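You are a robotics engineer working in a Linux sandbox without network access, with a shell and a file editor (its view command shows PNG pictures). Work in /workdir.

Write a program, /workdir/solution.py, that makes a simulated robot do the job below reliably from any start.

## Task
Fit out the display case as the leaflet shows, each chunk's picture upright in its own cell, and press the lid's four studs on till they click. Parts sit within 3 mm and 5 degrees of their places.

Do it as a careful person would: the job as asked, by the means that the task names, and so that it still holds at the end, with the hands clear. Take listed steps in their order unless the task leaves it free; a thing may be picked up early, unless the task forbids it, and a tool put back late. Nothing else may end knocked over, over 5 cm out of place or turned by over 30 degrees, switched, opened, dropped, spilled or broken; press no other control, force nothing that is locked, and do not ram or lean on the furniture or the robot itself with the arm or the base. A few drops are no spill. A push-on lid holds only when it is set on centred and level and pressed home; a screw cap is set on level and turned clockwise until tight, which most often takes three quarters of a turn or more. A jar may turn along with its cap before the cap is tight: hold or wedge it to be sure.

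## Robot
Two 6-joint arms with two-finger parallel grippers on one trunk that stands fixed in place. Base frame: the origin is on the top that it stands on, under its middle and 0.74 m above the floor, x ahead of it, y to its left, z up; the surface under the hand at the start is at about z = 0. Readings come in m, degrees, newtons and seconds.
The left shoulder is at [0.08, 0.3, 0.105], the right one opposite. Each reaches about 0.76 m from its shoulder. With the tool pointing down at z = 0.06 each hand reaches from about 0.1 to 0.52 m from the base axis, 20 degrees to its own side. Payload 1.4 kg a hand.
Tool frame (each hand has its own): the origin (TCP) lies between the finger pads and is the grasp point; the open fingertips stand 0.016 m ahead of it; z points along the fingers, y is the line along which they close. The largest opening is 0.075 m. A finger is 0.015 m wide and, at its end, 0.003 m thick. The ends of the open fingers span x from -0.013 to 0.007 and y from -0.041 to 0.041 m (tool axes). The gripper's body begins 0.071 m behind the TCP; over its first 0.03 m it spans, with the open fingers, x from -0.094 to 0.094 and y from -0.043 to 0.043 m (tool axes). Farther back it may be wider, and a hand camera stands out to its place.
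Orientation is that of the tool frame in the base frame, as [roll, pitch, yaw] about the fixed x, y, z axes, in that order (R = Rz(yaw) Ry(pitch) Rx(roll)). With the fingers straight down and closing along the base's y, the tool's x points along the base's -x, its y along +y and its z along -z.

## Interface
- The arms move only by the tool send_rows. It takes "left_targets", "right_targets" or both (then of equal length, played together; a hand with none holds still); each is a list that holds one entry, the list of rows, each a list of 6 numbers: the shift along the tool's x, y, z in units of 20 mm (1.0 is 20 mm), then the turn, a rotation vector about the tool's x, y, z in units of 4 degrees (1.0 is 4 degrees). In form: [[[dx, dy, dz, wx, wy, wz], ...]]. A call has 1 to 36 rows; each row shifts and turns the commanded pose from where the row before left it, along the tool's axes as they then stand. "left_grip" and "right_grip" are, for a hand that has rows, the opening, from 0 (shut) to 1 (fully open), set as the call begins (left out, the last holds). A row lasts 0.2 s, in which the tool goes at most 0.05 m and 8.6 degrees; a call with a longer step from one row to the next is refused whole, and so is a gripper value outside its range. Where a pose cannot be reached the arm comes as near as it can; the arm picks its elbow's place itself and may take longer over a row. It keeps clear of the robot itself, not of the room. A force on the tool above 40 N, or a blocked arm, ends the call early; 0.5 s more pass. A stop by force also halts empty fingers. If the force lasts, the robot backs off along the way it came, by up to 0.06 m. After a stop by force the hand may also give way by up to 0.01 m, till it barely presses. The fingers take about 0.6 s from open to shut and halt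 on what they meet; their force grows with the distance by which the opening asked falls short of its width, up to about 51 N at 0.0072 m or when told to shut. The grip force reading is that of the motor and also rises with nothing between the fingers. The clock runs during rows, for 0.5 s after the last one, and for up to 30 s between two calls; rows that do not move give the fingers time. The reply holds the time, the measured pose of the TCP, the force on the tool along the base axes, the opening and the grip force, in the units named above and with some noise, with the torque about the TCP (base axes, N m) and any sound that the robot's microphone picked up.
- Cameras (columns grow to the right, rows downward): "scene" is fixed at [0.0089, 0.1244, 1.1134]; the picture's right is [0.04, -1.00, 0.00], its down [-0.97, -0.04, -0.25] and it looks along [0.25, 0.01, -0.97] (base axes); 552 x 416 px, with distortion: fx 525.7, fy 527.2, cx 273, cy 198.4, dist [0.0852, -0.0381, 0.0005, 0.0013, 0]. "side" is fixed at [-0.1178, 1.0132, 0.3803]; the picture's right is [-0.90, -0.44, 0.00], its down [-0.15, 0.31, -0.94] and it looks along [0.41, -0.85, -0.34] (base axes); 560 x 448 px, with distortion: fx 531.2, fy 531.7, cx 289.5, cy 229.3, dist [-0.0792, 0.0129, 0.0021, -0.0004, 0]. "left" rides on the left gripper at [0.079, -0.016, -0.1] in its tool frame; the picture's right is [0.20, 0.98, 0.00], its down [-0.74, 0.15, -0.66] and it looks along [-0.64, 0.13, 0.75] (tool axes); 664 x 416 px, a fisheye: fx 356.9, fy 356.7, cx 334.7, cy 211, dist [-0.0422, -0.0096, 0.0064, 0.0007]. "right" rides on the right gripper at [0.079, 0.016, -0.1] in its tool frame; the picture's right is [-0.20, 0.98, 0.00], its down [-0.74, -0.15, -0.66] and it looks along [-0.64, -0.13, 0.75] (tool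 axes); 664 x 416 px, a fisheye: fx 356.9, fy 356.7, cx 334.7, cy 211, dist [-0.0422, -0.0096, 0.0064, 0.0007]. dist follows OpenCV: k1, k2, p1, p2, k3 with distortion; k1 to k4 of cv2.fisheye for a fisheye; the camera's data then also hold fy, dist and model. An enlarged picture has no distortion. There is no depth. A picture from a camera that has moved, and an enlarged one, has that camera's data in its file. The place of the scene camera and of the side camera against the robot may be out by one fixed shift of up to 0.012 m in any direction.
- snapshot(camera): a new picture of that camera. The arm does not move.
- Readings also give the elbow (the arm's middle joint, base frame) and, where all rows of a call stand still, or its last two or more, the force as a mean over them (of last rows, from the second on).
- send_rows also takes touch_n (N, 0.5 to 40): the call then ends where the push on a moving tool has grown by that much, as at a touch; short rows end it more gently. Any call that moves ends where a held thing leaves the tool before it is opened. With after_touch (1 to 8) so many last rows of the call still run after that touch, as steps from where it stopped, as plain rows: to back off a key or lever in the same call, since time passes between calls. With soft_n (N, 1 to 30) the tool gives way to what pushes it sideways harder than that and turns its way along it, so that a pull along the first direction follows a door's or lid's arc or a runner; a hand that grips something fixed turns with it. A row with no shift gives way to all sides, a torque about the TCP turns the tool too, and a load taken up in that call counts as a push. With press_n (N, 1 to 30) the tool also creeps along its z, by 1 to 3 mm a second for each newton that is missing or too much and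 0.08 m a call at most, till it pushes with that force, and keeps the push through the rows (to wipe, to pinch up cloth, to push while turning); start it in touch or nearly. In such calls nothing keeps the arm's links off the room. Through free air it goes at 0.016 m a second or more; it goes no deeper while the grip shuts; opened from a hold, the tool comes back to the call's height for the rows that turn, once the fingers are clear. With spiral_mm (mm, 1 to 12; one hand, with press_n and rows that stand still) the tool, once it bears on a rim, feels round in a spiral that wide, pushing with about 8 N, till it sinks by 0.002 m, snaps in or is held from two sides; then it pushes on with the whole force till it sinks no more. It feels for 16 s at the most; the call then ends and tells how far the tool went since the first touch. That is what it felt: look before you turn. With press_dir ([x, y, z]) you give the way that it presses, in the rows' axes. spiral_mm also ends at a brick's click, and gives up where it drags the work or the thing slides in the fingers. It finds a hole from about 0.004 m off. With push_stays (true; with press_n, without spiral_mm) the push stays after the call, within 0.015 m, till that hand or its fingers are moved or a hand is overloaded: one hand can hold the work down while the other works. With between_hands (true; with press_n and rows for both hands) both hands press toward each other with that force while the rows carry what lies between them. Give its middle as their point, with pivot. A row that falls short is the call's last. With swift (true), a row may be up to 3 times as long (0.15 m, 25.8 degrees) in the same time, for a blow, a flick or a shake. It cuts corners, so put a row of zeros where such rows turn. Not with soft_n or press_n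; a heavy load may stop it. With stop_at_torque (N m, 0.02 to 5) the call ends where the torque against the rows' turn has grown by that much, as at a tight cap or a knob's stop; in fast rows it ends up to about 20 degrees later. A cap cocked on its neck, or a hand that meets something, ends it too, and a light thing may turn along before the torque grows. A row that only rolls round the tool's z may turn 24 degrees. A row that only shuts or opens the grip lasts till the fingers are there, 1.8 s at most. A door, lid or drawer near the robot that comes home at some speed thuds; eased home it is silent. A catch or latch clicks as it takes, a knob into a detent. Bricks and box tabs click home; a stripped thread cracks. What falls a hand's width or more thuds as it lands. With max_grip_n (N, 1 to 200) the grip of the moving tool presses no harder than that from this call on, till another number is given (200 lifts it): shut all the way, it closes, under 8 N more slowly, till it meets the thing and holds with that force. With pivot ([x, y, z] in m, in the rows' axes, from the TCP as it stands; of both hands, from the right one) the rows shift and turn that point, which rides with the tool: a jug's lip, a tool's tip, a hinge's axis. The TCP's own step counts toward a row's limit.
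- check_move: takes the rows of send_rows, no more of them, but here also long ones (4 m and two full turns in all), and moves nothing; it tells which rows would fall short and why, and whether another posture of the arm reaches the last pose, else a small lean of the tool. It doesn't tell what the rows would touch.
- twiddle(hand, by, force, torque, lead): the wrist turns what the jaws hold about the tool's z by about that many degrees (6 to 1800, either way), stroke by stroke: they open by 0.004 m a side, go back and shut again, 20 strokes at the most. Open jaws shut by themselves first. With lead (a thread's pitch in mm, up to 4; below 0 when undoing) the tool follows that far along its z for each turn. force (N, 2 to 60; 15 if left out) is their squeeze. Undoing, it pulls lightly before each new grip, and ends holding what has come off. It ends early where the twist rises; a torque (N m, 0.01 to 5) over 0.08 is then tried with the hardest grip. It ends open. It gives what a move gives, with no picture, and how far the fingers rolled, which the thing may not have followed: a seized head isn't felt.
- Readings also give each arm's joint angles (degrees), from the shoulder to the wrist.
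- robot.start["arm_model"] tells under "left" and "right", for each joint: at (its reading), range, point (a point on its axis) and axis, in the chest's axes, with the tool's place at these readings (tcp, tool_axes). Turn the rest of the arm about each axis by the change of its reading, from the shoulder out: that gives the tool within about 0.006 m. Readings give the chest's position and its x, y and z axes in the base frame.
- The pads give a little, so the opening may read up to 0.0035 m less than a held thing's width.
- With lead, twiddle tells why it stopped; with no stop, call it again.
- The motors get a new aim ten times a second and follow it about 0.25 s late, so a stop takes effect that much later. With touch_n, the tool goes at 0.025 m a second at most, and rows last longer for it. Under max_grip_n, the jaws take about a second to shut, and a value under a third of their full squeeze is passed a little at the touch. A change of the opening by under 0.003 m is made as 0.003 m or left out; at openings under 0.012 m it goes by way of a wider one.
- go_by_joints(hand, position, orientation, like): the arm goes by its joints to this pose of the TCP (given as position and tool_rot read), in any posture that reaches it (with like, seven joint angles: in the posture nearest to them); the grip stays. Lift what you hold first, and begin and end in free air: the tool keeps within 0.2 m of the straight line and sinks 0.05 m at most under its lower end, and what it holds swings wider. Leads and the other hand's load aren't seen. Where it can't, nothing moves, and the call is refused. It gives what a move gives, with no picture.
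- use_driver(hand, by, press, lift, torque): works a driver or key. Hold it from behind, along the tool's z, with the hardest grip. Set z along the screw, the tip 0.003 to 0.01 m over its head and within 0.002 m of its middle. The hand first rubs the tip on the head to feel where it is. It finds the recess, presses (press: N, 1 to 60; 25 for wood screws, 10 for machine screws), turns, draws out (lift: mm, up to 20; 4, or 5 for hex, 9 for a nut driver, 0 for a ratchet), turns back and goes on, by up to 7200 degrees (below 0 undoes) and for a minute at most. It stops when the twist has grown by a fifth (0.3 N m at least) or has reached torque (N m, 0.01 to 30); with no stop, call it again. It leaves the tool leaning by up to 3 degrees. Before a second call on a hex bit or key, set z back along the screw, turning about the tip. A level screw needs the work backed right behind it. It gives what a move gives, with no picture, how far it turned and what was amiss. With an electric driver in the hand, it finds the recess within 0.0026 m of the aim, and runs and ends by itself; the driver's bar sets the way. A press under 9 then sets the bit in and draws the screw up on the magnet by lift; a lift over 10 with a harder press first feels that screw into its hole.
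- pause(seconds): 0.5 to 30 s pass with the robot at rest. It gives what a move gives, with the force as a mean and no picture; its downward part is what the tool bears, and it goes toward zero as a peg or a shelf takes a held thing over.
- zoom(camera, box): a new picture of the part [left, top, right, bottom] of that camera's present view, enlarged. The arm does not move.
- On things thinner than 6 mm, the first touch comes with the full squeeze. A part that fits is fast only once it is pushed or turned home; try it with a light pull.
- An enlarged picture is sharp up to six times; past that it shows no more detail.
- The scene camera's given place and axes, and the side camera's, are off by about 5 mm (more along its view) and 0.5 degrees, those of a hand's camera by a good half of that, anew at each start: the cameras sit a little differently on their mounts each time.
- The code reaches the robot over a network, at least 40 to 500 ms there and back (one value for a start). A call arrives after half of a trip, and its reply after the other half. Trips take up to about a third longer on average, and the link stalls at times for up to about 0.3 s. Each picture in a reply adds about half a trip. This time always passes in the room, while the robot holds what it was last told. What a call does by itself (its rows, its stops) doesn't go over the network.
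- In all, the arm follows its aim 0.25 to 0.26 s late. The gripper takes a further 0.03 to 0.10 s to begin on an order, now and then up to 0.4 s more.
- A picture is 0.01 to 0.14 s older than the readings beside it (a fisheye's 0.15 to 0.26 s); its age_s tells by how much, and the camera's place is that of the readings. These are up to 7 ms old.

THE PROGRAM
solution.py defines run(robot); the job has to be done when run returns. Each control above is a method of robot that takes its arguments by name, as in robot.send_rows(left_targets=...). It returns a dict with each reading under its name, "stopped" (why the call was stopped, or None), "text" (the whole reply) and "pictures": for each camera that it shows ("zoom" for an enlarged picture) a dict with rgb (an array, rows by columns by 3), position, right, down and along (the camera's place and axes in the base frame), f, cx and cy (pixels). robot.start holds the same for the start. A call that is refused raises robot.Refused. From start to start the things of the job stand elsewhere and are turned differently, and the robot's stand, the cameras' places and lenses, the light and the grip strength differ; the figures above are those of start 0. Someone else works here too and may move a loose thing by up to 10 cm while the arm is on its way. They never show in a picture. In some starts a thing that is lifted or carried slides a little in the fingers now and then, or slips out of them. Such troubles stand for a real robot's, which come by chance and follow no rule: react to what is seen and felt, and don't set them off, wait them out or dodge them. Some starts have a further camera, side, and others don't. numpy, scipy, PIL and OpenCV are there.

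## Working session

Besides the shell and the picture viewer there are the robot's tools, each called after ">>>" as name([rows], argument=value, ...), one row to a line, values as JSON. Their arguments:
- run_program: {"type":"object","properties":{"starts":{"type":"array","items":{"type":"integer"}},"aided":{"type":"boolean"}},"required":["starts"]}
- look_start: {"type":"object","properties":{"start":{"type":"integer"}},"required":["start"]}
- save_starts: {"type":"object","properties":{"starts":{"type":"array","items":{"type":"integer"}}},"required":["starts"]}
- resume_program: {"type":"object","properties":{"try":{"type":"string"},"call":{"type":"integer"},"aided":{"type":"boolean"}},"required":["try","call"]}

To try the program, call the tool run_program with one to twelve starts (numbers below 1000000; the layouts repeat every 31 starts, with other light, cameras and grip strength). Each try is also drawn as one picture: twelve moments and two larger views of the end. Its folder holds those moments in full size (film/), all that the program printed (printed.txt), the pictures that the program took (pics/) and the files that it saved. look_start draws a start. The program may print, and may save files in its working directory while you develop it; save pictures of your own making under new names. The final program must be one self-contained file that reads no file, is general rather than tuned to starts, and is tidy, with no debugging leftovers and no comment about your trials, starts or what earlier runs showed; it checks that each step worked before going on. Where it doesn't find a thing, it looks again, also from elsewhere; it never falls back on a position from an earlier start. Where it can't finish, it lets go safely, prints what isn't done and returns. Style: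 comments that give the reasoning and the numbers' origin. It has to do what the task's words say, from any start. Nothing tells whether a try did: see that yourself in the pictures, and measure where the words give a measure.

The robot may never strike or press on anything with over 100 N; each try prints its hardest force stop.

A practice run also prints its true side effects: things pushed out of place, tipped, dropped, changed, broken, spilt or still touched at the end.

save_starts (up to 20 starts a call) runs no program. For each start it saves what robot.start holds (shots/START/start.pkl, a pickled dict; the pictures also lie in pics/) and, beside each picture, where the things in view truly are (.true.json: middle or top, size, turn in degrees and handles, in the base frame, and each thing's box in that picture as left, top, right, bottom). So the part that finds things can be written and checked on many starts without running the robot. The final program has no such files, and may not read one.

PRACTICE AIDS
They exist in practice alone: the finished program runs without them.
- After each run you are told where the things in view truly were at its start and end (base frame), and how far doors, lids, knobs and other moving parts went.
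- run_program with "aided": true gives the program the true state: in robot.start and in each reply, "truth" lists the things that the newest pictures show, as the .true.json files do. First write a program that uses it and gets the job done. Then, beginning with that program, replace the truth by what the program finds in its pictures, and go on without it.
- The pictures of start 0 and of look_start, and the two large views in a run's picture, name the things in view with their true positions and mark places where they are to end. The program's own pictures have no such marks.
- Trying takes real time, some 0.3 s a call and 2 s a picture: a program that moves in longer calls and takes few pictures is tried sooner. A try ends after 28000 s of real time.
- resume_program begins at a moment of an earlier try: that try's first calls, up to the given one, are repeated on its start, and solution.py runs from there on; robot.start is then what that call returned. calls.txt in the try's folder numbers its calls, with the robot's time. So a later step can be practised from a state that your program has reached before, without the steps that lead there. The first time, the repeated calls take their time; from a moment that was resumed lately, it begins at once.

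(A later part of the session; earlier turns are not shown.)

```bash
cd /workdir && cat src/90_job.py
```

```text
# ---------------------------------------------------------------- the job

DETOUR = 2.5        # the cost of putting a part down and taking it anew; a hand tilted by 22 degrees costs 1

# How a divider is threaded in: one end is dipped and rubbed till it finds its slot; pushed to that slot's back, it sets
# the other end right. Key rows: number, shift lengthwise, each end's height over the rim (mm), how widely each is rubbed.
THREADING = np.array([(0, 0, 6, 6, 0, 0), (4, 2.5, 2, 12, 0, 0), (9, 2.5, -2, 9, 0.3, 0), (15, 2.5, -3, 8, 1, 0),
                      (24, 2.5, -4, 7, 1, 0), (28, 2, -7, 6, 0.3, 0), (35, -3, -7, 6, 0.3, 0), (38, -3.5, -7, 2, 0, 0),
                      (43, -4, -7, -2, 0, 0.3), (49, -4, -7, -3, 0, 1), (58, -4, -7, -4, 0, 1), (64, -1, -8, -8, 0, 0)])


class Job(Room):
    def __init__(self, robot):
        super().__init__(robot)
        self.case = case = Case(self.belief, "case", None)
        self.leaflet, self.rack = Leaflet(self.belief, "leaflet", LEAFLET), Rack(self.belief, "rack", None)
        self.dividers = [LongDivider("long divider", case, pose(FLOOR * UP), self.rack, RACK_SEATS[0])]
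        self.dividers += [ShortDivider(f"short divider {k}", case, standing(x * CELL_PITCH, 0, np.pi / 2, FLOOR),
                                       self.rack, RACK_SEATS[k]) for k, x in enumerate((0, -1, 1), 1)]
        self.chunks = [ChunkPart(colour, case, standing((k % 4 - 1.5) * CELL_PITCH, (0.5 - k // 4) * ROW_PITCH, 0, FLOOR))
                       for k, colour in enumerate(CHUNKS)]
        self.lid, self.studs = LidPart("lid", case, pose(RIM * UP)), []
        for k, place in enumerate(PINS, 1):
            pin = Pin(self.belief, "pin", PIN)
            pin.reset(case, pose(place), spread(0.2 * MM, 0.1 * DEG))
            self.studs.append(Stud(f"stud {k}", pin, pose(LID_THICKNESS * UP)))
        self.parts = self.dividers + self.chunks + [self.lid] + self.studs      # in the leaflet's order
        self.regroup()
        self.things = [self.case, self.leaflet, self.rack] + self.parts
        self.front_known = False

    def regroup(self):
        """A divider that is not being dealt with counts as a part of the rack or case that it stands in."""
        for holder, shape in (self.rack, rack_shape), (self.case, case_shape):
            holder.shape = shape([(d.shape, d.local) for d in self.dividers if d.parent is holder and not d.known])

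    # ---- finding things

    def survey(self):
        for arm in self.arms:
            self.calibrate_camera(arm)
        picture = self.overview()
        self.search([thing for thing in self.things if thing not in self.dividers], picture)
        if self.case.known:
            self.read_nameplate(picture)

    def search(self, wanted, picture, area=TABLE):
        """Find these things in a picture and, as long as any is missing, through the hands' cameras."""
        unseen = from_above(picture, 0, 0.04, np.clip(area, *self.mat))[0].reshape(-1, 3)
        for _ in range(10):
            wanted = [thing for thing in wanted if not self.find(thing, picture, area)]
            if not wanted or not len(unseen):
                break
            picture, shown = self.look_from_elsewhere(unseen)
            if picture is None:
                break
            unseen = unseen[~shown]
        return not wanted

    def read_nameplate(self, picture):
        """Settle which long side is the front, if either shows well: the brass plate is yellower than the wood beside it."""
        picture.T, eye = self.cameras[picture.camera].T, (inverse(self.case.T) @ picture.T)[:3, 3]
        side = np.sign(eye[1])
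        x = np.r_[np.arange(-38, 39, 2), np.arange(55, 94, 2), np.arange(-93, -54, 2)]
        points = carry(self.case.T, box(x, [72 * side], (14, 17, 20)))
        uv = picture.pixel(points)
        shows = picture.inside(uv) & ~self.hidden(picture.camera, points, self.solids([self.case], self.arms))
        plate = np.repeat(np.abs(x) < 45, 3)
        if unit(eye - [0, 0.072 * side, 0])[1] * side < 0.3 or min(shows[plate].mean(), shows[~plate].mean()) < 0.3:
            return
        blue = tint(picture.sample(uv))[:, 1]
        yellower = np.median(blue[shows & ~plate]) - np.median(blue[shows & plate])
        trace("nameplate", picture.camera, side, yellower)
        self.front_known = yellower > 0.25 or abs(yellower) < 0.08
        if self.front_known and (yellower > 0.25) == (side > 0):
            self.case.local = self.case.local @ HALF_TURN
            self.belief.loosen(self.case, np.zeros((6, 6)), [-1, -1, 1, -1, -1, 1])

    def find_front(self):
        points = box(range(-75, 76, 15), (-72, 72), (17,))
        for _ in range(4):
            if self.front_known:
                return
            picture, shown = self.look_from_elsewhere(carry(self.case.T, points), np.outer(np.sign(points[:, 1]), self.case.T[:3, 1]))
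            if picture is None:
                break
            if self.track(self.case, picture):
                self.read_nameplate(picture)
                points = points[~shown]
            else:
                self.find_again(self.case)
        if not self.front_known:
            raise Setback("the nameplate was not seen")

    def track(self, thing, picture):
        """Measure a thing where it is expected, or else a good way around there."""
        slacks = (spread([size, size, 0], [0, 0, size / thing.shape.radius]) for size in (0.3 * MM, 8 * MM))
        return self.measure(thing, picture, *(in_own_axes(thing.T, slack) for slack in slacks))

    def find_again(self, thing):
        """Look for a thing that is not where it was: nearby first, then all over the table."""
        near = thing.surroundings()
        corners = block(near[:, 0], near[:, 1], (0, 0.04))
        for arm in self.arms:
            if not arm.load:
                self.park(arm, np.vstack([circle(share * (0.15 + thing.reach), 0) for share in (0.1, 0.25, 0.4, 0.6, 1)]) + thing.T[:3, 3])
        if not self.search([thing], self.close_up("scene", corners), near) and not self.search([thing], self.sharp_scene()):
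            thing.handled = thing in self.parts         # something may have knocked it over
            raise Setback(f"the {thing.name} was not found")

    def sight(self, thing, picture):
        """Measure a thing on the table from the hand. If it has been moved, find it and have the step planned anew."""
        expected = thing.T
        if not self.track(thing, picture) and not self.find(thing, picture, thing.surroundings()):
            self.find_again(thing)
            raise Setback(f"the {thing.name} was not where it had been")
        self.expect(thing, expected)

    def expect(self, thing, T):
        change = apart(T, thing.T)
        if length(change[:3]) > 0.025 or length(change[3:]) > 25 * DEG:
            raise Setback(f"the {thing.name} was not where it had been")

    # ---- choosing hand and grip

    def rate(self, part, arm, T, rise, gap):
        """For each of these tool poses, the cost of holding the part there and of getting there from above."""
        cost = arm.strain(T) + arm.strain(over(T, rise)) + arm.strain(shifted(T, rise * UP)) / 9
        able = np.flatnonzero(np.isfinite(cost))
        checks = [(T, 0.3 * MM, 3 * MM), (over(T, rise), 3 * MM, 0.02)]
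        if isinstance(part.lie, Cornered):      # a little higher, the table no longer counts as the nearest thing
            checks.append((shifted(T, 0.01 * UP), 0, 0.011))
        for poses, least, plenty in checks if len(able) else ():
            room = self.clearance(arm, joints_for(arm.side, poses[able]), gap, without=[part], beside=[])
            cost[able] += np.where(room > least, 2 * np.maximum(1 - room / plenty, 0) ** 2, np.inf)
        return cost

    def rise_of(self, part):
        return part.depth if part.handled else 0.02 if part.shape.radius > 0.05 else 0.004

    def seat_costs(self, part):
        """For each hand and each grip on the upright part, the cost of bringing it to its seat."""
        lie, costs = part.upright, []
        for arm in self.arms:
            seats = [part.seat] if part in self.studs else part.seats
            each = np.array([self.rate(part, arm, part.site.T @ seat @ lie.grips, part.depth, lie.width[1] + MM) for seat in seats])
            if part in self.studs:      # round, so any grip at the same tilt serves for all
                each = np.tile(each.reshape(len(part.seats), -1), len(part.seats))
            costs.append(each.min(0) + 0.5 * lie.costs)
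        return np.array(costs)

    def onward_costs(self, part):
        """For each hand and each grip on a part as it lies, the cost of going on from there."""
        if isinstance(part.lie, Cornered):
            return np.zeros((2, len(part.lie.grips)))
        if isinstance(part.lie, Tipped):
            return np.array([[0 if part.lie.can_roll(grip) else np.inf for grip in part.lie.grips]] * 2)
        seating = self.seat_costs(part)
        if part.lie is part.upright:
            return seating
        passing = [(taking_over(grip, part.upright.grips) + part.upright.costs).min() for grip in part.lie.grips]
        return passing + np.minimum(seating.min(1, keepdims=True)[::-1], DETOUR)        # the other hand then fits it

    def plan(self, part):
        """The hand, grip and opening to take a part with and, if it cannot well go on from there,
        the pose on the table to bring it to first: from there it is taken anew, by either hand. None if no grip fits."""
        best, least = None, np.inf
        for lie, opening, cost in part.ways_to_take():
            if cost < least:
                taking = np.array([self.rate(part, arm, part.T @ lie.grips, self.rise_of(part), opening) for arm in self.arms]) + lie.costs
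                if cost + taking.min() < least:
                    best, least = (lie, opening, taking), cost + taking.min()
        if not best:
            return None
        lie, opening, taking = best
        part.lie = lie
        onward = self.onward_costs(part)
        direct = taking + onward
        relay = direct.min() > taking.min() + DETOUR and self.relay(
            part, (lie.T @ lie.grips, taking), (lie.T @ lie.grips, onward + lie.costs), direct.min() - DETOUR)
        if not relay and np.isinf(direct.min()):
            raise Setback(f"no hand can bring the {part.name} to its seat")
        k, g, spot = relay or (*np.unravel_index(direct.argmin(), direct.shape), None)
        trace("plan", part.name, "at", part.T[:3, 3], "taking %.2f direct %.2f" % (taking[k, g], direct.min()), self.arms[k].side, "tilt %.0f" % (180 - lean_of(part.T @ lie.grips[g]) / DEG), None if spot is None else spot[:2, 3])
        return self.arms[k], lie.grips[g], opening, spot @ lie.T if relay else None

    def relay(self, part, leaving, retaking, bound=np.inf):
        """The cheapest hand, grip and spot on the mat to leave a part at for taking it anew, if any is under the bound.
        Each of the two is given as tool poses over the spot, and their costs so far for each hand."""
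        if np.isinf(leaving[1].min() + retaking[1].min()):
            return None
        spots, crowding = self.free_spots(part)
        rough, best = crowding.copy(), None
        for grips, costs in leaving, retaking:
            useful = costs < costs.min() + 1.0
            rough += np.hstack([arm.strain(spots[:, None] @ grips[some]) + cost[some]
                                for arm, some, cost in zip(self.arms, useful, costs)]).min(1)
        for count, s in enumerate(np.argsort(rough)[:150]):
            if rough[s] >= bound or (count > 8 and bound < rough[s] + 0.5):
                break
            first, second = (costs + [self.rate(part, arm, spots[s] @ grips, 0.02, part.lie.opening) for arm in self.arms]
                             for grips, costs in (leaving, retaking))
            if first.min() + second.min() + crowding[s] < bound:
                bound, best = first.min() + second.min() + crowding[s], (*np.unravel_index(first.argmin(), first.shape), spots[s])
        return best

    def free_spots(self, part):
        """Poses on the mat where a part could be put down, and a cost for being near other things or far off."""
        turns = range(0, 360, 30) if part not in self.studs else range(0, 360, 45)
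        spots = np.array([standing(x, y, yaw * DEG) for x in np.arange(0.15, 0.5, 0.035)
                          for y in np.arange(-0.49, 0.6, 0.035) for yaw in turns])
        way = np.linalg.norm(spots[:, None, :2, 3] - [part.T[:2, 3], self.case.T[:2, 3]], axis=2)
        foot = np.unique((carry(part.lie.T, part.shape.spread_points(1, 0.035)) * [1, 1, 0]).round(6), axis=0) + 2 * MM * UP
        points = foot @ spots[:, :3, :3].transpose(0, 2, 1) + spots[:, None, :3, 3]
        room = np.minimum(points[..., :2] - self.mat[0], self.mat[1] - points[..., :2]).min((1, 2))
        for shape, T in self.solids([part]):
            near = (room > 0.02) & (np.linalg.norm(spots[:, :3, 3] - carry(T, shape.middle), axis=1) < shape.radius + part.shape.radius + 0.05)
            room[near] = np.minimum(room[near], shape.clearance(T, points[near]).min(1))
        free = room > 0.02
        return spots[free], (np.maximum(1 - room / 0.05, 0) + 0.5 * way.sum(1))[free]

    # ---- taking, handing over and putting down

    def take(self, arm, part, grip, opening):
        lie, rise = part.lie, self.rise_of(part)
        self.travel(arm, joints_for(arm.side, over(part.T @ grip, rise)), opening)
        self.sight_part(arm, part)
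        # A second look with the fingertips just above the part leaves only a short way to go blind.
        T = part.T @ grip
        clear = carry(lie.T, part.shape.corners)[:, 2].max() + 8 * MM - ((lie.T @ grip)[2, 3] - 0.016)
        near = shifted(T, min(rise, clear) * UP + max(clear - rise, 0) * T[:3, 2] / T[2, 2])
        arm.move(near)
        self.sight_part(arm, part)
        if part in self.studs:
            self.track(part, self.close_up(arm.side, carry(part.T, STUD.corners)))
        T = part.T @ grip
        arm.move(shifted(T, min(rise, clear) * UP), T, step=0.008)
        held = self.close_on(arm, part, lie, grip)
        arm.withdraw(rise)
        if not held:
            raise Setback(f"the fingers missed the {part.name}")

    def close_on(self, arm, part, lie, grip):
        """Shut the fingers on a part. If they do not meet it, they open again."""
        T, opening = part.T @ grip, arm.gap
        if length(apart(arm.T, T)[:3]) > 1.2 * MM:
            arm.move(T)
        trace("at grasp", apart(arm.T, T) / U_)
        arm.grip(0)
        part.handled = True
        if not lie.width[0] - 2 * MM < arm.gap < lie.width[1] + 2 * MM:
            arm.grip(opening)
            self.belief.loosen(part, in_own_axes(part.T, spread([5 * MM, 5 * MM, 0], [0, 0, 0.1])))
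            return False
        part.ride_on(arm)
        arm.load, part.lie, part.shape, part.fitted = part, lie, lie.shape, False
        part.settle_in(inverse(grip))
< truncated lines 258-420 >
... MM, 0], 0))
        self.see_load(arm, picture)

    def line_up(self, arm, seat, height, tolerance):
        """Hold the part that high over its seat, looking and correcting until it is within the tolerance."""
        part = arm.load
        for attempt in range(6):
            arm.settle(self.tool_at(part, seat, height))
            self.see_both(arm)
            off = self.off_seat(part, seat)
            trace("line up", as_six(inverse(seat) @ inverse(part.site.T) @ part.T) / U_, np.abs(off[:, :2]).max() / MM)
            if np.abs(off[:, :2]).max() < tolerance + attempt * 0.25 * MM:
                return
        raise Setback(f"the {part.name} could not be lined up")

    def bring(self, arm):
        """Carry the held part to over the handiest of its seats."""
        part, costs = arm.load, []
        for seat in part.seats:
            T = np.array([self.tool_at(part, seat), over(self.tool_at(part, seat), part.depth)])
            costs.append(arm.strain(T).sum())
            if np.isfinite(costs[-1]):
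                room = self.clearance(arm, joints_for(arm.side, T), arm.gap + 4 * MM, without=[part], beside=[])
                costs[-1] += 2 * (np.maximum(1 - room / [3 * MM, 0.02], 0) ** 2).sum()
        for k in np.argsort(costs):
            T = self.tool_at(part, part.seats[k])
            if costs[k] < 16 and self.may_go(arm, T, over(T, part.depth)):
                self.travel(arm, joints_for(arm.side, over(T, part.depth)))
                self.see_both(arm)
                return part.seats[k]
        raise Setback(f"the {part.name} cannot be fitted as it is held")

    def press(self, arm, force, commands=(), **options):
        down = unit((inverse(arm.command) @ arm.commands_near([shifted(arm.T, -5 * MM * UP)])[0])[:3, 3])
        arm.send([*commands] + [arm.command] * (3 if commands else 7), press_n=force, press_dir=down.tolist(), **options)
        if force > 4:       # the joints stay wound up; eased off at once, they would overshoot and pull
            self.press(arm, force / 2.8)

    def wiggle(self, arm, size, rows, sink=0.0):
        """Commands that rub the held part's ends to and fro, each at its own pace, so that each passes over
        its slot or pin. The joints' friction swallows up to 2 mm of each stroke."""
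        part, poses = arm.load, []
        for k in range(1, rows + 1):
            one, other, lengthwise = size * min((k + 3) / 16, 1, (rows - k) / 4) * np.sin(np.array([1.57, 1.1, 0.45]) * k)
            change = standing(lengthwise, (one + other) / 2, (one - other) / (2 * part.shape.high[0]), -sink * (k / rows) ** 0.6)
            poses.append(part.T @ change @ inverse(part.local))
        self.case.loosen([MM, MM, 0], [0, 0, 0.3 * DEG])
        return arm.commands_near(poses)

    def threading(self, arm, seat, size):
        """Commands that lead a divider into its slots, the end nearer to the hand first."""
        part, poses = arm.load, []
        end, span = -np.sign(inverse(part.local)[0, 3]), 2 * part.shape.high[0]
        for k in range(1, int(THREADING[-1, 0]) + 1):
            along, *heights = (np.interp(k, THREADING[:, 0], keys) * MM for keys in THREADING.T[1:4])
            swings = [np.interp(k, THREADING[:, 0], keys) * size * np.sin(1.25 * k) for keys in THREADING.T[4:]]
            T = standing(end * along, np.mean(swings), end * (swings[1] - swings[0]) / span, DIVIDER_HEIGHT + np.mean(heights))
            poses.append(self.tool_at(part, seat @ T @ pose(R=about(1, end * (heights[0] - heights[1]) / span))))
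        self.case.loosen([MM, MM, 0], [0, 0, 0.3 * DEG])
        return arm.commands_near(poses)

    def let_go(self, arm):
        part = arm.load
        part.ride_on(part.site)         # before the hand comes free and springs aside
        arm.load = None
        arm.grip(arm.gap + 6 * MM if part in self.dividers + self.chunks else part.lie.opening)
        part.loosen(MM, MM / part.shape.radius)
        if part in self.chunks:
            part.assume(self.case, part.seat, [0.1, 0.1, 0.1 * MM], [0.1 * DEG, 0.1 * DEG, 1.0])
        arm.withdraw(part.depth)

    def height_over(self, part, seat):
        return self.off_seat(part, seat)[:, 2].mean()

    def slot_in(self, arm, seat, depth):
        """For a divider, which goes that deep into its slots with half a millimetre to spare, and for the lid, which
        goes over its pins. The first stretch is slow: an end that ran ahead would tip the part and jam it."""
        part = arm.load
        for size in np.array([1.5, 2, 2.5, 3.5]) * MM:
            self.line_up(arm, seat, depth + 6 * MM, 1.2 * MM)
            if part in self.dividers:
                arm.send(self.threading(arm, seat, size + 1.5 * MM))
            else:
                arm.move(self.tool_at(part, seat, depth + 2 * MM), free=False)
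                arm.send(self.wiggle(arm, size, 36, sink=8 * MM))
            trace("shallow", as_six(inverse(seat) @ inverse(self.case.T) @ part.T) / U_)
            self.press(arm, 4, self.wiggle(arm, 1.5 * MM, 18))
            self.see_both(arm)
            trace("after wiggle", as_six(inverse(seat) @ inverse(self.case.T) @ part.T) / U_)
            if self.height_over(part, seat) < 0.29 * depth:         # with one end stuck on top, it would be half
                return self.press(arm, 12)
            if part in self.dividers:
                self.level(arm, seat @ pose((0, 6 * MM, depth)))
            else:                   # higher up, the sheet's edges stand out against the mat again
                arm.move(shifted(arm.T, 0.02 * UP), step=0.008)
                self.see_both(arm)
        raise Setback(f"the {part.name} did not go down into its seat")

    def level(self, arm, rest):
        """Press a divider that may have tipped in the fingers down just beside its seat, where it comes to lie level."""
        part = arm.load
        sunk = max(-self.height_over(part, rest), 0) + 5 * MM
        arm.move(shifted(arm.T, 2 * sunk * UP), self.tool_at(part, rest, sunk), step=0.008)
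        self.press(arm, 6, [arm.command] * 12)
        part.loosen([MM, 0, 2 * MM], [0, 6 * DEG, 0])
        trace("level", as_six(inverse(rest) @ inverse(self.case.T) @ part.T) / U_)
        part.assume(part.site, rest, [0.1, 0.1, 0.3 * MM], [1.0, 0.1 * DEG, 1.0])
        arm.move(shifted(arm.T, 6 * MM * UP))

    def set_in(self, arm, seat):
        """Lower a chunk into its cell. If it drifts as it touches down, aim off by that and try again."""
        part, drift = arm.load, np.zeros(3)
        arm.move(self.tool_at(part, seat, part.depth))
        self.see_both(arm)
        arm.move(self.tool_at(part, seat, part.depth), self.tool_at(part, seat, 6 * MM))
        for _ in range(3):
            self.line_up(arm, shifted(seat, -drift), 2.5 * MM, 1 * MM)
            self.press(arm, 2)
            if abs(self.height_over(part, seat)) > 6 * MM:
                break
            part.loosen([0, 0, MM], 0)          # the floor tells its height better than the size of its picture does
            part.assume(self.case, seat, [0.1, 0.1, 0.2 * MM], 1.0)
            self.see_both(arm)
            off = self.off_seat(part, seat) * [1, 1, 0]
            trace("down", as_six(inverse(seat) @ inverse(part.site.T) @ part.T) / U_)
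            if np.abs(off).max() < 1.3 * MM:
                return
            drift += 0.6 * off.mean(0)
        if np.abs(self.off_seat(part, seat)).max() > 3 * MM:
            raise Setback(f"the {part.name} did not come down on its place")

    def has_clicked(self, part):
        """The studs go on in their order, so the clicks heard so far tell which are home."""
        return part in self.studs[:max(sum(arm.clicks for arm in self.arms), 0)]

    def click_on(self, arm, seat):
        """On top of its pin a stud stands 8.5 mm over its seat; slipped over it, 3.5 mm. Either is known to about 2 mm."""
        stud = arm.load
        for _ in range(3):
            arm.move(self.tool_at(stud, seat, 0.028))       # from this high, all of the pin shows
            self.see_both(arm)
            self.line_up(arm, seat, 0.013, 0.5 * MM)
            arm.move(self.tool_at(stud, seat, 0.010), free=False)
            self.press(arm, 3)
            trace("touch", as_six(inverse(seat) @ inverse(stud.site.T) @ stud.T) / U_)
            if self.height_over(stud, seat) > 4.5 * MM:
                self.press(arm, 8, spiral_mm=6)         # the soft joints swallow half of that
                self.case.loosen([2 * MM, 2 * MM, 0], [0, 0, 0.6 * DEG])
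            trace("sought", as_six(inverse(seat) @ inverse(stud.site.T) @ stud.T) / U_)
            if self.height_over(stud, seat) < 6 * MM or self.has_clicked(stud):
                return self.press(arm, 20)          # pushed much harder, it slides in the fingers
            arm.move(shifted(arm.T, 0.012 * UP))
        raise Setback(f"the {stud.name} did not go over its pin")

    def press_home(self, stud):
        """Press a stud that needs more than a grip can give with the shut fingertips, as upright as may be."""
        tools = stud.site.T @ stud.seat @ stud.lie.grips
        costs = np.array([self.rate(stud, arm, tools, stud.depth, 0) + 3 * stud.lie.costs for arm in self.arms])
        k, g = np.unravel_index(costs.argmin(), costs.shape)
        if np.isinf(costs[k, g]):
            raise Setback(f"no hand can press the {stud.name}")
        arm, R = self.arms[k], tools[g, :3, :3]
        tip = np.array([np.clip(0.75 - 60 * R[2, 0], -4, 5), 0, 15.5]) * MM       # their lowest point

        def tool(height):
            return pose(carry(stud.site.T @ stud.seat, (0.016 + height) * UP) - R @ tip, R)

        self.travel(arm, joints_for(arm.side, tool(0.03)), 0)
        self.sight_part(arm, stud)
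        if length(apart(stud.site.T, stud.T)[:2]) > 8 * MM or stud.lie is not stud.upright:
            stud.fitted = False
            raise Setback(f"the {stud.name} is not on its pin")
        for _ in range(2):
            arm.settle(tool(9 * MM))
            self.sight(self.case, self.picture(arm.side))
        self.press(arm, 4)
        trace("thumb", apart(tool(0), arm.T) / U_)
        for leeway in 4 * MM, 7 * MM:
            if not self.has_clicked(stud) and length(apart(tool(2 * MM), arm.T)[:3]) < leeway:
                self.press(arm, 30)
        arm.move(shifted(arm.T, 0.03 * UP))
        if not self.has_clicked(stud):
            raise Setback(f"the {stud.name} did not click")

    def check_seated(self, arm, part, seat):
        picture = self.picture(arm.side)
        self.sight(self.case, picture)
        # The hand has felt a divider or stud go home, so a poor view of them is no cause for doubt.
        seen = self.track(part, picture) or part in self.dividers + self.studs
        trace("left", self, part, seat)
        if not self.has_clicked(part) and (not seen or (np.abs(self.off_seat(part, seat)) > part.tolerance).any()):
            raise Setback(f"the {part.name} does not sit in its place")

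    def place(self, part):
        if part in self.dividers and part.parent is self.rack:
            part.known = True
            self.regroup()
        arm = self.fetch(part)
        seat = self.bring(arm)
        if part in self.chunks:
            self.set_in(arm, seat)
        elif part in self.studs:
            self.click_on(arm, seat)
        else:
            self.slot_in(arm, seat, PIN_TOP - RIM if part is self.lid else DIVIDER_HEIGHT)
        self.let_go(arm)
        self.check_seated(arm, part, seat)
        part.fitted = True
        if part not in self.chunks:         # its seat holds it more exactly than it can be seen
            part.reset(part.site, seat, spread([0.3 * MM, 0.3 * MM, 2 * MM if part in self.studs else 0], 0.2 * DEG))
        if part in self.dividers:
            part.known = False
            self.regroup()

    def inspect_chunks(self):
        """Before the lid goes on, look the chunks over; one that has strayed from its place is to be set anew."""
        unseen = list(self.chunks)
        for _ in range(3):
            picture, shown = self.look_from_elsewhere(np.array([carry(chunk.T, CHUNK_HEIGHT * UP) for chunk in unseen]))
            if picture is None:
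                return
            self.sight(self.case, picture)
            for chunk in list(itertools.compress(unseen, shown)):
                if self.track(chunk, picture):
                    unseen.remove(chunk)
                    off = apart(chunk.seat, chunk.local)
                    trace("inspected", chunk.name, off / U_)
                    chunk.fitted = length(off[:2]) < 2.7 * MM and abs(off[5]) < 4.5 * DEG
            if not unseen:
                return

    def install(self, part):
        if not part.fitted and not self.has_clicked(part):
            self.place(part)
        if part in self.studs and not self.has_clicked(part):
            self.press_home(part)

    # ---- getting over setbacks

    def back_off(self):
        """Raise the hands, and note if one has lost what it held."""
        for arm in self.arms:
            if arm.has_lost_load():
                arm.load.rest_at(standing(*arm.load.T[:2, 3]), 0.1, 1.0, arm.load.upright)
                arm.load.known, arm.load = False, None
            if arm.T[2, 3] < CARRY_HEIGHT - 0.02:
                with contextlib.suppress(Setback):
                    arm.withdraw(0.03)

    def persist(self, step, *args):
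        """Try a step again after each setback; after every second one, with the part gripped anew."""
        for attempt in range(16):
            try:
                if attempt:
                    self.back_off()
                for arm in self.arms:
                    if arm.load and attempt % 2 == 0:
                        self.set_aside(arm)
                return step(*args)
            except (Setback, self.robot.Refused) as setback:
                reason = str(setback)
                trace("setback", reason, self)
        raise Setback(reason)

    def work(self):
        self.persist(self.survey)
        self.persist(self.find_front)
        for part in self.parts:
            if part is self.lid:
                self.persist(self.inspect_chunks)
                for chunk in self.chunks:
                    self.persist(self.install, chunk)
            self.persist(self.install, part)

    def finish(self):
        """Let go of anything still held, fold the arms away, and tell what is left to do."""
        for arm in self.arms:
            with contextlib.suppress(Setback):
                self.persist(self.park, arm)
        return [part.name for part in self.parts if not (self.has_clicked(part) if part in self.studs else part.fitted)]


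def run(robot):
    job = Job(robot)
    try:
        job.work()
    except Setback as setback:
        print(f"Giving up: {setback}.")
        job.back_off()
    undone = job.finish()
    print("Not fitted: " + ", ".join(undone) if undone else "The display case is fitted out and its studs have clicked.")
```

>>> run_program(starts=[71,19,1,6,68,55], aided=true)

```text
start 71: the program ran to its end; ended at 216 s after 98 calls; force stops 0; side effects: case lid is still touched; picture: runs/035_start71/film.png
truly, at the start (base frame, m): display case middle [0.352, 0.199, 0.024], turned -83.0 degrees; long divider middle [0.346, 0.532, 0.019], turned -78.0 degrees; short divider middle [0.253, 0.512, 0.019], turned -78.0 degrees; short divider middle [0.284, 0.519, 0.019], turned -78.0 degrees; short divider middle [0.315, 0.525, 0.019], turned -78.0 degrees; red painted chunk middle [0.387, -0.015, 0.01], turned -121.0 degrees; yellow painted chunk middle [0.18, 0.19, 0.01], turned -90.0 degrees; blue painted chunk middle [0.26, 0.002, 0.01], turned -40.0 degrees; pink painted chunk middle [0.238, -0.177, 0.01], turned -151.0 degrees; green painted chunk middle [0.094, -0.17, 0.01], turned -129.0 degrees; black painted chunk middle [0.132, 0.127, 0.01], turned -24.0 degrees; orange painted chunk middle [0.114, -0.024, 0.01], turned -92.0 degrees; purple painted chunk middle [0.276, -0.061, 0.01], turned 107.0 degrees; clear lid middle [0.539, -0.143, 0.012], turned -73.0 degrees; press stud middle [0.437, 0.456, 0.008], turned 0.0 degrees; press stud middle [0.255, 0.386, 0.008], turned -151.0 degrees
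truly, at the end (base frame, m): display case middle [0.352, 0.199, 0.024], turned -83.0 degrees; long divider middle [0.346, 0.532, 0.019], turned -78.0 degrees; short divider middle [0.253, 0.512, 0.019], turned -78.0 degrees; short divider middle [0.284, 0.519, 0.019], turned -78.0 degrees; short divider middle [0.315, 0.525, 0.019], turned -78.0 degrees; red painted chunk middle [0.387, -0.015, 0.01], turned -121.0 degrees; yellow painted chunk middle [0.18, 0.19, 0.01], turned -90.0 degrees; blue painted chunk middle [0.26, 0.002, 0.01], turned -40.0 degrees; pink painted chunk middle [0.238, -0.177, 0.01], turned -151.0 degrees; green painted chunk middle [0.094, -0.17, 0.01], turned -129.0 degrees; black painted chunk middle [0.132, 0.127, 0.01], turned -24.0 degrees; orange painted chunk middle [0.114, -0.024, 0.01], turned -92.0 degrees; purple painted chunk middle [0.276, -0.061, 0.01], turned 107.0 degrees; clear lid middle [0.351, 0.197, 0.07], turned -83.0 degrees; press stud middle [0.437, 0.456, 0.008], turned 0.0 degrees; press stud middle [0.255, 0.386, 0.008], turned -151.0 degrees

start 19: the program ran to its end; ended at 473 s after 172 calls; force stops 0; side effects: case lid is still touched; picture: runs/035_start19/film.png
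truly, at the start (base frame, m): display case middle [0.287, 0.152, 0.024], turned -171.0 degrees; long divider middle [0.399, 0.464, 0.019], turned -84.0 degrees; short divider middle [0.303, 0.453, 0.019], turned -84.0 degrees; short divider middle [0.335, 0.457, 0.019], turned -84.0 degrees; short divider middle [0.367, 0.46, 0.019], turned -84.0 degrees; red painted chunk middle [0.249, -0.258, 0.01], turned -32.0 degrees; yellow painted chunk middle [0.387, -0.187, 0.01], turned -72.0 degrees; blue painted chunk middle [0.132, -0.238, 0.01], turned 20.0 degrees; pink painted chunk middle [0.323, -0.242, 0.01], turned 67.0 degrees; green painted chunk middle [0.265, -0.034, 0.01], turned 143.0 degrees; black painted chunk middle [0.111, -0.078, 0.01], turned 50.0 degrees; orange painted chunk middle [0.092, -0.158, 0.01], turned -141.0 degrees; purple painted chunk middle [0.343, -0.032, 0.01], turned 16.0 degrees; clear lid middle [0.581, -0.206, 0.012], turned 72.0 degrees; press stud middle [0.454, 0.336, 0.008], turned -80.0 degrees; press stud middle [0.45, 0.376, 0.008], turned -70.0 degrees
truly, at the end (base frame, m): display case middle [0.287, 0.153, 0.024], turned -171.0 degrees; long divider middle [0.399, 0.464, 0.019], turned -84.0 degrees; short divider middle [0.303, 0.453, 0.019], turned -84.0 degrees; short divider middle [0.335, 0.457, 0.019], turned -84.0 degrees; short divider middle [0.367, 0.46, 0.019], turned -84.0 degrees; red painted chunk middle [0.249, -0.258, 0.01], turned -32.0 degrees; yellow painted chunk middle [0.387, -0.187, 0.01], turned -72.0 degrees; blue painted chunk middle [0.132, -0.238, 0.01], turned 20.0 degrees; pink painted chunk middle [0.323, -0.242, 0.01], turned 67.0 degrees; green painted chunk middle [0.265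, -0.034, 0.01], turned 143.0 degrees; black painted chunk middle [0.111, -0.078, 0.01], turned 50.0 degrees; orange painted chunk middle [0.092, -0.158, 0.01], turned -141.0 degrees; purple painted chunk middle [0.343, -0.032, 0.01], turned 16.0 degrees; clear lid middle [0.283, 0.139, 0.114], turned -177.0 degrees; press stud middle [0.454, 0.336, 0.008], turned -80.0 degrees; press stud middle [0.45, 0.376, 0.008], turned -70.0 degrees

start 1: the program ran to its end; ended at 390 s after 166 calls; force stops 0; side effects: none; picture: runs/035_start1/film.png
truly, at the start (base frame, m): display case middle [0.324, 0.163, 0.024], turned 95.0 degrees; long divider middle [0.276, 0.564, 0.019], turned -72.0 degrees; short divider middle [0.185, 0.535, 0.019], turned -72.0 degrees; short divider middle [0.215, 0.545, 0.019], turned -72.0 degrees; short divider middle [0.246, 0.555, 0.019], turned -72.0 degrees; red painted chunk middle [0.346, -0.095, 0.01], turned 104.0 degrees; yellow painted chunk middle [0.403, -0.307, 0.01], turned 31.0 degrees; blue painted chunk middle [0.127, -0.156, 0.01], turned -120.0 degrees; pink painted chunk middle [0.147, 0.204, 0.01], turned 130.0 degrees; green painted chunk middle [0.461, 0.051, 0.01], turned -102.0 degrees; black painted chunk middle [0.097, 0.061, 0.01], turned -80.0 degrees; orange painted chunk middle [0.376, -0.229, 0.01], turned 106.0 degrees; purple painted chunk middle [0.182, 0.075, 0.01], turned -81.0 degrees; clear lid middle [0.557, -0.104, 0.012], turned -175.0 degrees; press stud middle [0.46, 0.257, 0.008], turned 160.0 degrees; press stud middle [0.172, 0.362, 0.008], turned 110.0 degrees
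truly, at the end (base frame, m): display case middle [0.323, 0.164, 0.024], turned 95.0 degrees; long divider middle [0.276, 0.564, 0.019], turned -72.0 degrees; short divider middle [0.185, 0.535, 0.019], turned -72.0 degrees; short divider middle [0.215, 0.545, 0.019], turned -72.0 degrees; short divider middle [0.246, 0.555, 0.019], turned -72.0 degrees; red painted chunk middle [0.346, -0.095, 0.01], turned 104.0 degrees; yellow painted chunk middle [0.403, -0.307, 0.01], turned 31.0 degrees; blue painted chunk middle [0.127, -0.156, 0.01], turned -120.0 degrees; pink painted chunk middle [0.147, 0.204, 0.01], turned 130.0 degrees; green painted chunk middle [0.461, 0.051, 0.01], turned -102.0 degrees; black painted chunk middle [0.097, 0.061, 0.01], turned -80.0 degrees; orange painted chunk middle [0.376, -0.229, 0.01], turned 106.0 degrees; purple painted chunk middle [0.182, 0.075, 0.01], turned -81.0 degrees; clear lid middle [0.317, 0.161, 0.059], turned -86.0 degrees; press stud middle [0.46, 0.257, 0.008], turned 160.0 degrees; press stud middle [0.172, 0.362, 0.008], turned 110.0 degrees

start 6: the program ran to its end; ended at 310 s after 132 calls; force stops 1, the hardest at 40 N; side effects: none; picture: runs/035_start6/film.png
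truly, at the start (base frame, m): display case middle [0.24, 0.172, 0.024], turned -79.0 degrees; long divider middle [0.246, 0.568, 0.019], turned -86.0 degrees; short divider middle [0.151, 0.561, 0.019], turned -86.0 degrees; short divider middle [0.182, 0.563, 0.019], turned -86.0 degrees; short divider middle [0.214, 0.565, 0.019], turned -86.0 degrees; red painted chunk middle [0.383, 0.125, 0.01], turned -144.0 degrees; yellow painted chunk middle [0.279, -0.261, 0.01], turned 84.0 degrees; blue painted chunk middle [0.262, -0.089, 0.01], turned -117.0 degrees; pink painted chunk middle [0.113, -0.167, 0.01], turned 172.0 degrees; green painted chunk middle [0.182, -0.077, 0.01], turned 175.0 degrees; black painted chunk middle [0.276, -0.167, 0.01], turned -37.0 degrees; orange painted chunk middle [0.187, -0.156, 0.01], turned -32.0 degrees; purple painted chunk middle [0.013, 0.087, 0.01], turned -63.0 degrees; clear lid middle [0.477, -0.178, 0.012], turned -58.0 degrees; press stud middle [0.007, 0.364, 0.008], turned -113.0 degrees; press stud middle [0.403, 0.49, 0.008], turned 106.0 degrees
truly, at the end (base frame, m): display case middle [0.242, 0.173, 0.024], turned -79.0 degrees; long divider middle [0.246, 0.568, 0.019], turned -86.0 degrees; short divider middle [0.151, 0.561, 0.019], turned -86.0 degrees; short divider middle [0.182, 0.563, 0.019], turned -86.0 degrees; short divider middle [0.214, 0.565, 0.019], turned -86.0 degrees; red painted chunk middle [0.383, 0.125, 0.01], turned -144.0 degrees; yellow painted chunk middle [0.279, -0.261, 0.01], turned 84.0 degrees; blue painted chunk middle [0.262, -0.089, 0.01], turned -117.0 degrees; pink painted chunk middle [0.113, -0.167, 0.01], turned 172.0 degrees; green painted chunk middle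 [0.182, -0.077, 0.01], turned 175.0 degrees; black painted chunk middle [0.276, -0.167, 0.01], turned -37.0 degrees; orange painted chunk middle [0.187, -0.156, 0.01], turned -32.0 degrees; purple painted chunk middle [0.013, 0.087, 0.01], turned -63.0 degrees; clear lid middle [0.242, 0.174, 0.048], turned 101.0 degrees; press stud middle [0.007, 0.364, 0.008], turned -113.0 degrees; press stud middle [0.403, 0.49, 0.008], turned 106.0 degrees

start 68: the program ran to its end; ended at 408 s after 189 calls; force stops 1, the hardest at 42 N; side effects: none; picture: runs/035_start68/film.png
truly, at the start (base frame, m): display case middle [0.24, 0.172, 0.024], turned -79.0 degrees; long divider middle [0.246, 0.568, 0.019], turned -86.0 degrees; short divider middle [0.151, 0.561, 0.019], turned -86.0 degrees; short divider middle [0.182, 0.563, 0.019], turned -86.0 degrees; short divider middle [0.214, 0.565, 0.019], turned -86.0 degrees; red painted chunk middle [0.383, 0.125, 0.01], turned -144.0 degrees; yellow painted chunk middle [0.279, -0.261, 0.01], turned 84.0 degrees; blue painted chunk middle [0.262, -0.089, 0.01], turned -117.0 degrees; pink painted chunk middle [0.113, -0.167, 0.01], turned 172.0 degrees; green painted chunk middle [0.182, -0.077, 0.01], turned 175.0 degrees; black painted chunk middle [0.276, -0.167, 0.01], turned -37.0 degrees; orange painted chunk middle [0.187, -0.156, 0.01], turned -32.0 degrees; purple painted chunk middle [0.013, 0.087, 0.01], turned -63.0 degrees; clear lid middle [0.477, -0.178, 0.012], turned -58.0 degrees; press stud middle [0.007, 0.364, 0.008], turned -113.0 degrees; press stud middle [0.403, 0.49, 0.008], turned 106.0 degrees
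truly, at the end (base frame, m): display case middle [0.24, 0.172, 0.024], turned -80.0 degrees; long divider middle [0.246, 0.568, 0.019], turned -86.0 degrees; short divider middle [0.151, 0.561, 0.019], turned -86.0 degrees; short divider middle [0.182, 0.563, 0.019], turned -86.0 degrees; short divider middle [0.214, 0.565, 0.019], turned -86.0 degrees; red painted chunk middle [0.383, 0.125, 0.01], turned -144.0 degrees; yellow painted chunk middle [0.279, -0.261, 0.01], turned 84.0 degrees; blue painted chunk middle [0.262, -0.089, 0.01], turned -117.0 degrees; pink painted chunk middle [0.113, -0.167, 0.01], turned 172.0 degrees; green painted chunk middle [0.182, -0.077, 0.01], turned 175.0 degrees; black painted chunk middle [0.276, -0.167, 0.01], turned -37.0 degrees; orange painted chunk middle [0.187, -0.156, 0.01], turned -32.0 degrees; purple painted chunk middle [0.013, 0.087, 0.01], turned -63.0 degrees; clear lid middle [0.237, 0.178, 0.059], turned 98.0 degrees; press stud middle [0.007, 0.364, 0.008], turned -113.0 degrees; press stud middle [0.403, 0.49, 0.008], turned 106.0 degrees

start 55: the program ran to its end; ended at 322 s after 129 calls; force stops 0; side effects: none; picture: runs/035_start55/film.png
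truly, at the start (base frame, m): display case middle [0.333, -0.023, 0.024], turned 99.0 degrees; long divider middle [0.371, 0.352, 0.019], turned -88.0 degrees; short divider middle [0.275, 0.349, 0.019], turned -88.0 degrees; short divider middle [0.307, 0.35, 0.019], turned -88.0 degrees; short divider middle [0.339, 0.351, 0.019], turned -88.0 degrees; red painted chunk middle [0.49, -0.141, 0.01], turned 46.0 degrees; yellow painted chunk middle [0.376, -0.223, 0.01], turned 151.0 degrees; blue painted chunk middle [0.318, -0.421, 0.01], turned -19.0 degrees; pink painted chunk middle [0.176, -0.061, 0.01], turned 156.0 degrees; green painted chunk middle [0.17, -0.219, 0.01], turned 119.0 degrees; black painted chunk middle [0.261, -0.528, 0.01], turned 112.0 degrees; orange painted chunk middle [0.391, -0.565, 0.01], turned -131.0 degrees; purple painted chunk middle [0.211, -0.384, 0.01], turned -154.0 degrees; clear lid middle [0.509, -0.366, 0.012], turned 84.0 degrees; press stud middle [0.084, 0.091, 0.008], turned 161.0 degrees; press stud middle [0.255, 0.228, 0.008], turned -10.0 degrees
truly, at the end (base frame, m): display case middle [0.334, -0.022, 0.024], turned 99.0 degrees; long divider middle [0.371, 0.352, 0.019], turned -88.0 degrees; short divider middle [0.275, 0.349, 0.019], turned -88.0 degrees; short divider middle [0.307, 0.35, 0.019], turned -88.0 degrees; short divider middle [0.339, 0.351, 0.019], turned -88.0 degrees; red painted chunk middle [0.49, -0.141, 0.01], turned 46.0 degrees; yellow painted chunk middle [0.376, -0.223, 0.01], turned 151.0 degrees; blue painted chunk middle [0.318, -0.421, 0.01], turned -19.0 degrees; pink painted chunk middle [0.176, -0.061, 0.01], turned 156.0 degrees; green painted chunk middle [0.17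, -0.219, 0.01], turned 119.0 degrees; black painted chunk middle [0.261, -0.528, 0.01], turned 112.0 degrees; orange painted chunk middle [0.391, -0.565, 0.01], turned -131.0 degrees; purple painted chunk middle [0.211, -0.384, 0.01], turned -154.0 degrees; clear lid middle [0.324, -0.005, 0.054], turned 97.0 degrees; press stud middle [0.084, 0.091, 0.008], turned 161.0 degrees; press stud middle [0.255, 0.228, 0.008], turned -10.0 degrees
```

```bash
cd /workdir && sed -n 255,425p src/90_job.py
```

```text
        part.ride_on(arm)
        arm.load, part.lie, part.shape, part.fitted = part, lie, lie.shape, False
        part.settle_in(inverse(grip))
        return True

    def sight_part(self, arm, part):
        picture = self.picture(arm.side)
        if part.parent is not self.belief:
            self.sight(self.rack if part.parent is self.rack else self.case, picture)
        self.sight(part, picture)
        if part.in_doubt:       # from afar, the ways in which a part may lie look much alike
            T = part.T
            if part in self.studs:
                picture = self.close_up(arm.side, carry(T, STUD.spread_points(1.8)))
            self.choose(part, [(picture, *guess) for guess in [(T, part.lie, DEG), *part.lies_at(T @ inverse(part.lie.T))]])
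            part.in_doubt = False
            self.expect(part, T)

    def see_load(self, arm, picture):
        """Measure how the part lies in the hand, where it may have slid. Where the fingers hide it, their gap must do."""
        part = arm.load
        if arm.has_lost_load():
            raise Setback(f"the {part.name} has slipped from the hand")
        own = adjoint(inverse(part.local))
        self.measure(part, picture, *(own @ spread(np.array([size, 0.1, size]) * MM, np.array([0.1, 1.2 * size, 0.1]) * DEG) @ own.T
                                      for size in (0.5, 4)))
        trace("in hand", part.name, as_six(part.local) / U_)

    def put_down(self, arm, rest):
        part = arm.load
        self.travel(arm, joints_for(arm.side, over(rest @ inverse(part.local), 0.02)))
        self.see_load(arm, self.picture(arm.side))
        T = rest @ inverse(part.local)
        arm.move(shifted(T, 0.02 * UP), shifted(T, 3 * MM * UP), step=0.008, free=False)
        self.press(arm, 2)
        arm.grip(part.lie.opening)
        arm.load, off = None, apart(rest, part.T) * [1, 1, 0, 0, 0, 1]
        part.rest_at(advanced(rest, off), 2 * MM, 2 * MM / part.shape.radius)
        part.known = part.lie is part.upright
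        arm.withdraw(0.02)

    def set_aside(self, arm):
        """Put down what a hand holds where it can best go on to its seat; a tipped part is rolled over, if it can be."""
        part, grip = arm.load, inverse(arm.load.local)
        only_this = np.array([[0 if one is arm else np.inf] for one in self.arms])
        retaking = part.upright.grips, np.minimum(self.seat_costs(part), 20) + part.upright.costs
        rests = [part.lie.rolled(grip)] * 3 if isinstance(part.lie, Tipped) else []
        for rest in rests + [part.lie.T] * 3:
            jutting = max(MM - carry(rest @ grip, finger_corners(part.lie.opening, 1)[0])[:, 2].min(), 0)
            relay = self.relay(part, (shifted(rest @ grip, (jutting + MM) * UP)[None], only_this), retaking)
            if relay and self.may_go(arm, relay[2] @ rest @ grip):
                return self.put_down(arm, relay[2] @ rest)
        raise Setback(f"there is no spot to put the {part.name} on")

    def drag_clear(self, part):
        """Draw a part that lies too close to something for any grip into the open, under the shut fingertips."""
        lie, height = part.lie, carry(part.lie.T, part.shape.corners)[:, 2].max() * UP
        costs = np.array([self.rate(part, arm, shifted(part.T, height) @ lie.grips, 0.03, 0) + 3 * lie.costs for arm in self.arms])
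        k, g = np.unravel_index(costs.argmin(), costs.shape)
        if np.isinf(costs[k, g]):       # half hidden and from afar, it may have seemed to lie where it does not
            picture, _ = self.look_from_elsewhere(carry(part.T, part.shape.corners))
            part.known = picture is not None and self.find(part, picture, part.surroundings())
            raise Setback(f"no hand can reach the {part.name}")
        arm, in_doubt = self.arms[k], part.in_doubt
        self.travel(arm, joints_for(arm.side, over(shifted(part.T, height) @ lie.grips[g], 0.03)), lie.opening)
        self.sight_part(arm, part)
        if in_doubt:            # seen from close by, it may turn out to have room after all
            return
        ways = np.vstack([circle(far * MM, 0, 16) for far in (5, 10, 15, 22, 30)])
        points = carry(part.T, part.shape.spread_points(1)) + ways[:, None] + 0.014 * UP
        room = np.min([np.minimum(shape.clearance(T, points), 0.02) for shape, T in self.solids([part])], 0)
        way = ways[np.argmin(((0.02 - room) ** 2).mean(1))]
        T = shifted(part.T, height) @ lie.grips[g]
        arm.move(shifted(T, 0.03 * UP), shifted(T, 4 * MM * UP), step=0.008, gap=0)
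        self.press(arm, 2)
        self.press(arm, 2, arm.commands_near([shifted(arm.T, share * way) for share in np.linspace(0.1, 1.1, 12)]))
        trace("dragged", way / MM, apart(T, arm.T) / U_)
        part.rest_at(shifted(part.T, way), 0.01, 0.2)
        part.known = False
        arm.withdraw(0.03)

    def meeting(self, giver):
        """A pose in the air to hold a part out in, and the grip with which the other hand is to take it there."""
        part, taker, back = giver.load, self.other(giver), pose(-0.08 * UP)
        draws = np.random.default_rng(0).uniform([0.18, -0.15, 0.13, -np.pi, -0.9, -1.5], [0.48, 0.15, 0.3, np.pi, 0.9, 1.5], (20000, 6))
        poses = np.tile(np.eye(4), (len(draws), 1, 1))
        poses[:, :3, 3], poses[:, :3, :3] = draws[:, :3], about(2, draws[:, 3]) @ about(1, draws[:, 4]) @ about(0, draws[:, 5])

        def cost(arm, T):       # a camera that looks down sees the part against the mat
            return arm.strain(T) + arm.strain(T @ back) + 2 * (T @ arm.camera.local)[..., 2, 2]

        giving = cost(giver, poses @ inverse(part.local)) + 3 * draws[:, 2]
        poses, giving, grips = poses[np.argsort(giving)[:2000]], np.sort(giving)[:2000], part.upright.grips
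        seating = np.minimum(self.seat_costs(part)[self.arms.index(taker)], 2 * DETOUR) + part.upright.costs
        costs = giving[:, None] + cost(taker, poses[:, None] @ grips) + seating + taking_over(inverse(part.local), grips)
        for index in np.argsort(costs, None)[:min(600, np.isfinite(costs).sum())]:
            T, grip = poses[index // len(grips)], grips[index % len(grips)]
            gives, takes = joints_for(giver.side, T @ inverse(part.local)), joints_for(taker.side, T @ grip @ [np.eye(4), back])
            if (self.clearance(taker, takes, part.upright.opening, without=[part], beside=giver.solids(gives)) > [0.007, 0.02]).all():
                if self.clearance(giver, gives[None], giver.gap, (part, part.local), beside=[])[0] > 0.025:
                    trace("meeting", costs.ravel()[index], as_six(T) / U_, gives / DEG, takes[0] / DEG)
                    return gives, takes[1], grip
        raise Setback(f"the hands cannot meet to pass the {part.name}")

    def hand_over(self, giver):
        """Pass a divider that is held by its edges to the other hand, which takes it by its faces."""
        part, taker = giver.load, self.other(giver)
        gives, waits, grip = self.meeting(giver)
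        self.travel(giver, gives)
        self.see_load(giver, self.picture(giver.side))
        self.travel(taker, waits, 0.03)
        try:
            for back in 0.06, 0.035, 0:
                if not self.measure(part, self.picture(taker.side), spread(0.5 * MM, 0.5 * DEG), spread(3 * MM, 3 * DEG)):
                    giver.shunned.append(gives)
                    raise Setback(f"the {taker.side} hand did not see the {part.name}")
                taker.move(part.T @ grip @ pose(-max(back, 0.03) * UP), part.T @ grip @ pose(-back * UP), step=0.008)
            if not self.close_on(taker, part, part.upright, grip):
                raise Setback(f"the fingers missed the {part.name}")
            giver.load = None
            giver.grip(part.flat.opening)
        finally:
            free = taker if giver.load else giver
            free.move(free.T @ pose(-0.07 * UP))
        return taker

    def fetch(self, part):
        """Get a part into a hand that can bring it to its seat."""
        for _ in range(24):
            arm = self.hand_of(part)
            if arm in self.arms and part.lie is part.upright:
                return arm
            if arm in self.arms and part in self.dividers:
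                return self.hand_over(arm)
            if arm in self.arms:
                self.set_aside(arm)
            if not part.known:
                self.find_again(part)
            plan = self.plan(part)
            if not plan:
                self.drag_clear(part)
                continue
            arm, grip, opening, rest = plan
            T = np.array([at @ grip for at in (part.T, rest) if at is not None])
            if self.may_go(arm, *T, *over(T, self.rise_of(part))):
                self.take(arm, part, grip, opening)
                if rest is not None:
                    self.put_down(arm, rest)
        raise Setback(f"no grip on the {part.name} served")

    # ---- fitting

    def tool_at(self, part, seat, height=0.0):
        return part.site.T @ shifted(seat, height * UP) @ inverse(part.local)

    def off_seat(self, part, seat):
        """How far each corner of a part is from its place (n x 3, in the case's axes)."""
        return carry(inverse(part.site.T) @ part.T, part.shape.corners) - carry(seat, part.shape.corners)

    def see_both(self, arm):
        """Measure the case and the held part. A stud has but a millimetre to spare, so it and its pin are enlarged."""
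        part, picture = arm.load, self.picture(arm.side)
        self.sight(self.case, picture)
        if part in self.studs:
            picture = self.close_up(arm.side, np.vstack([carry(T, STUD.corners) for T in (part.T, part.site.T)]))
            self.measure(part.site, picture, spread([MM, MM, 0], 0))
        self.see_load(arm, picture)

    def line_up(self, arm, seat, height, tolerance):
        """Hold the part that high over its seat, looking and correcting until it is within the tolerance."""
        part = arm.load
```

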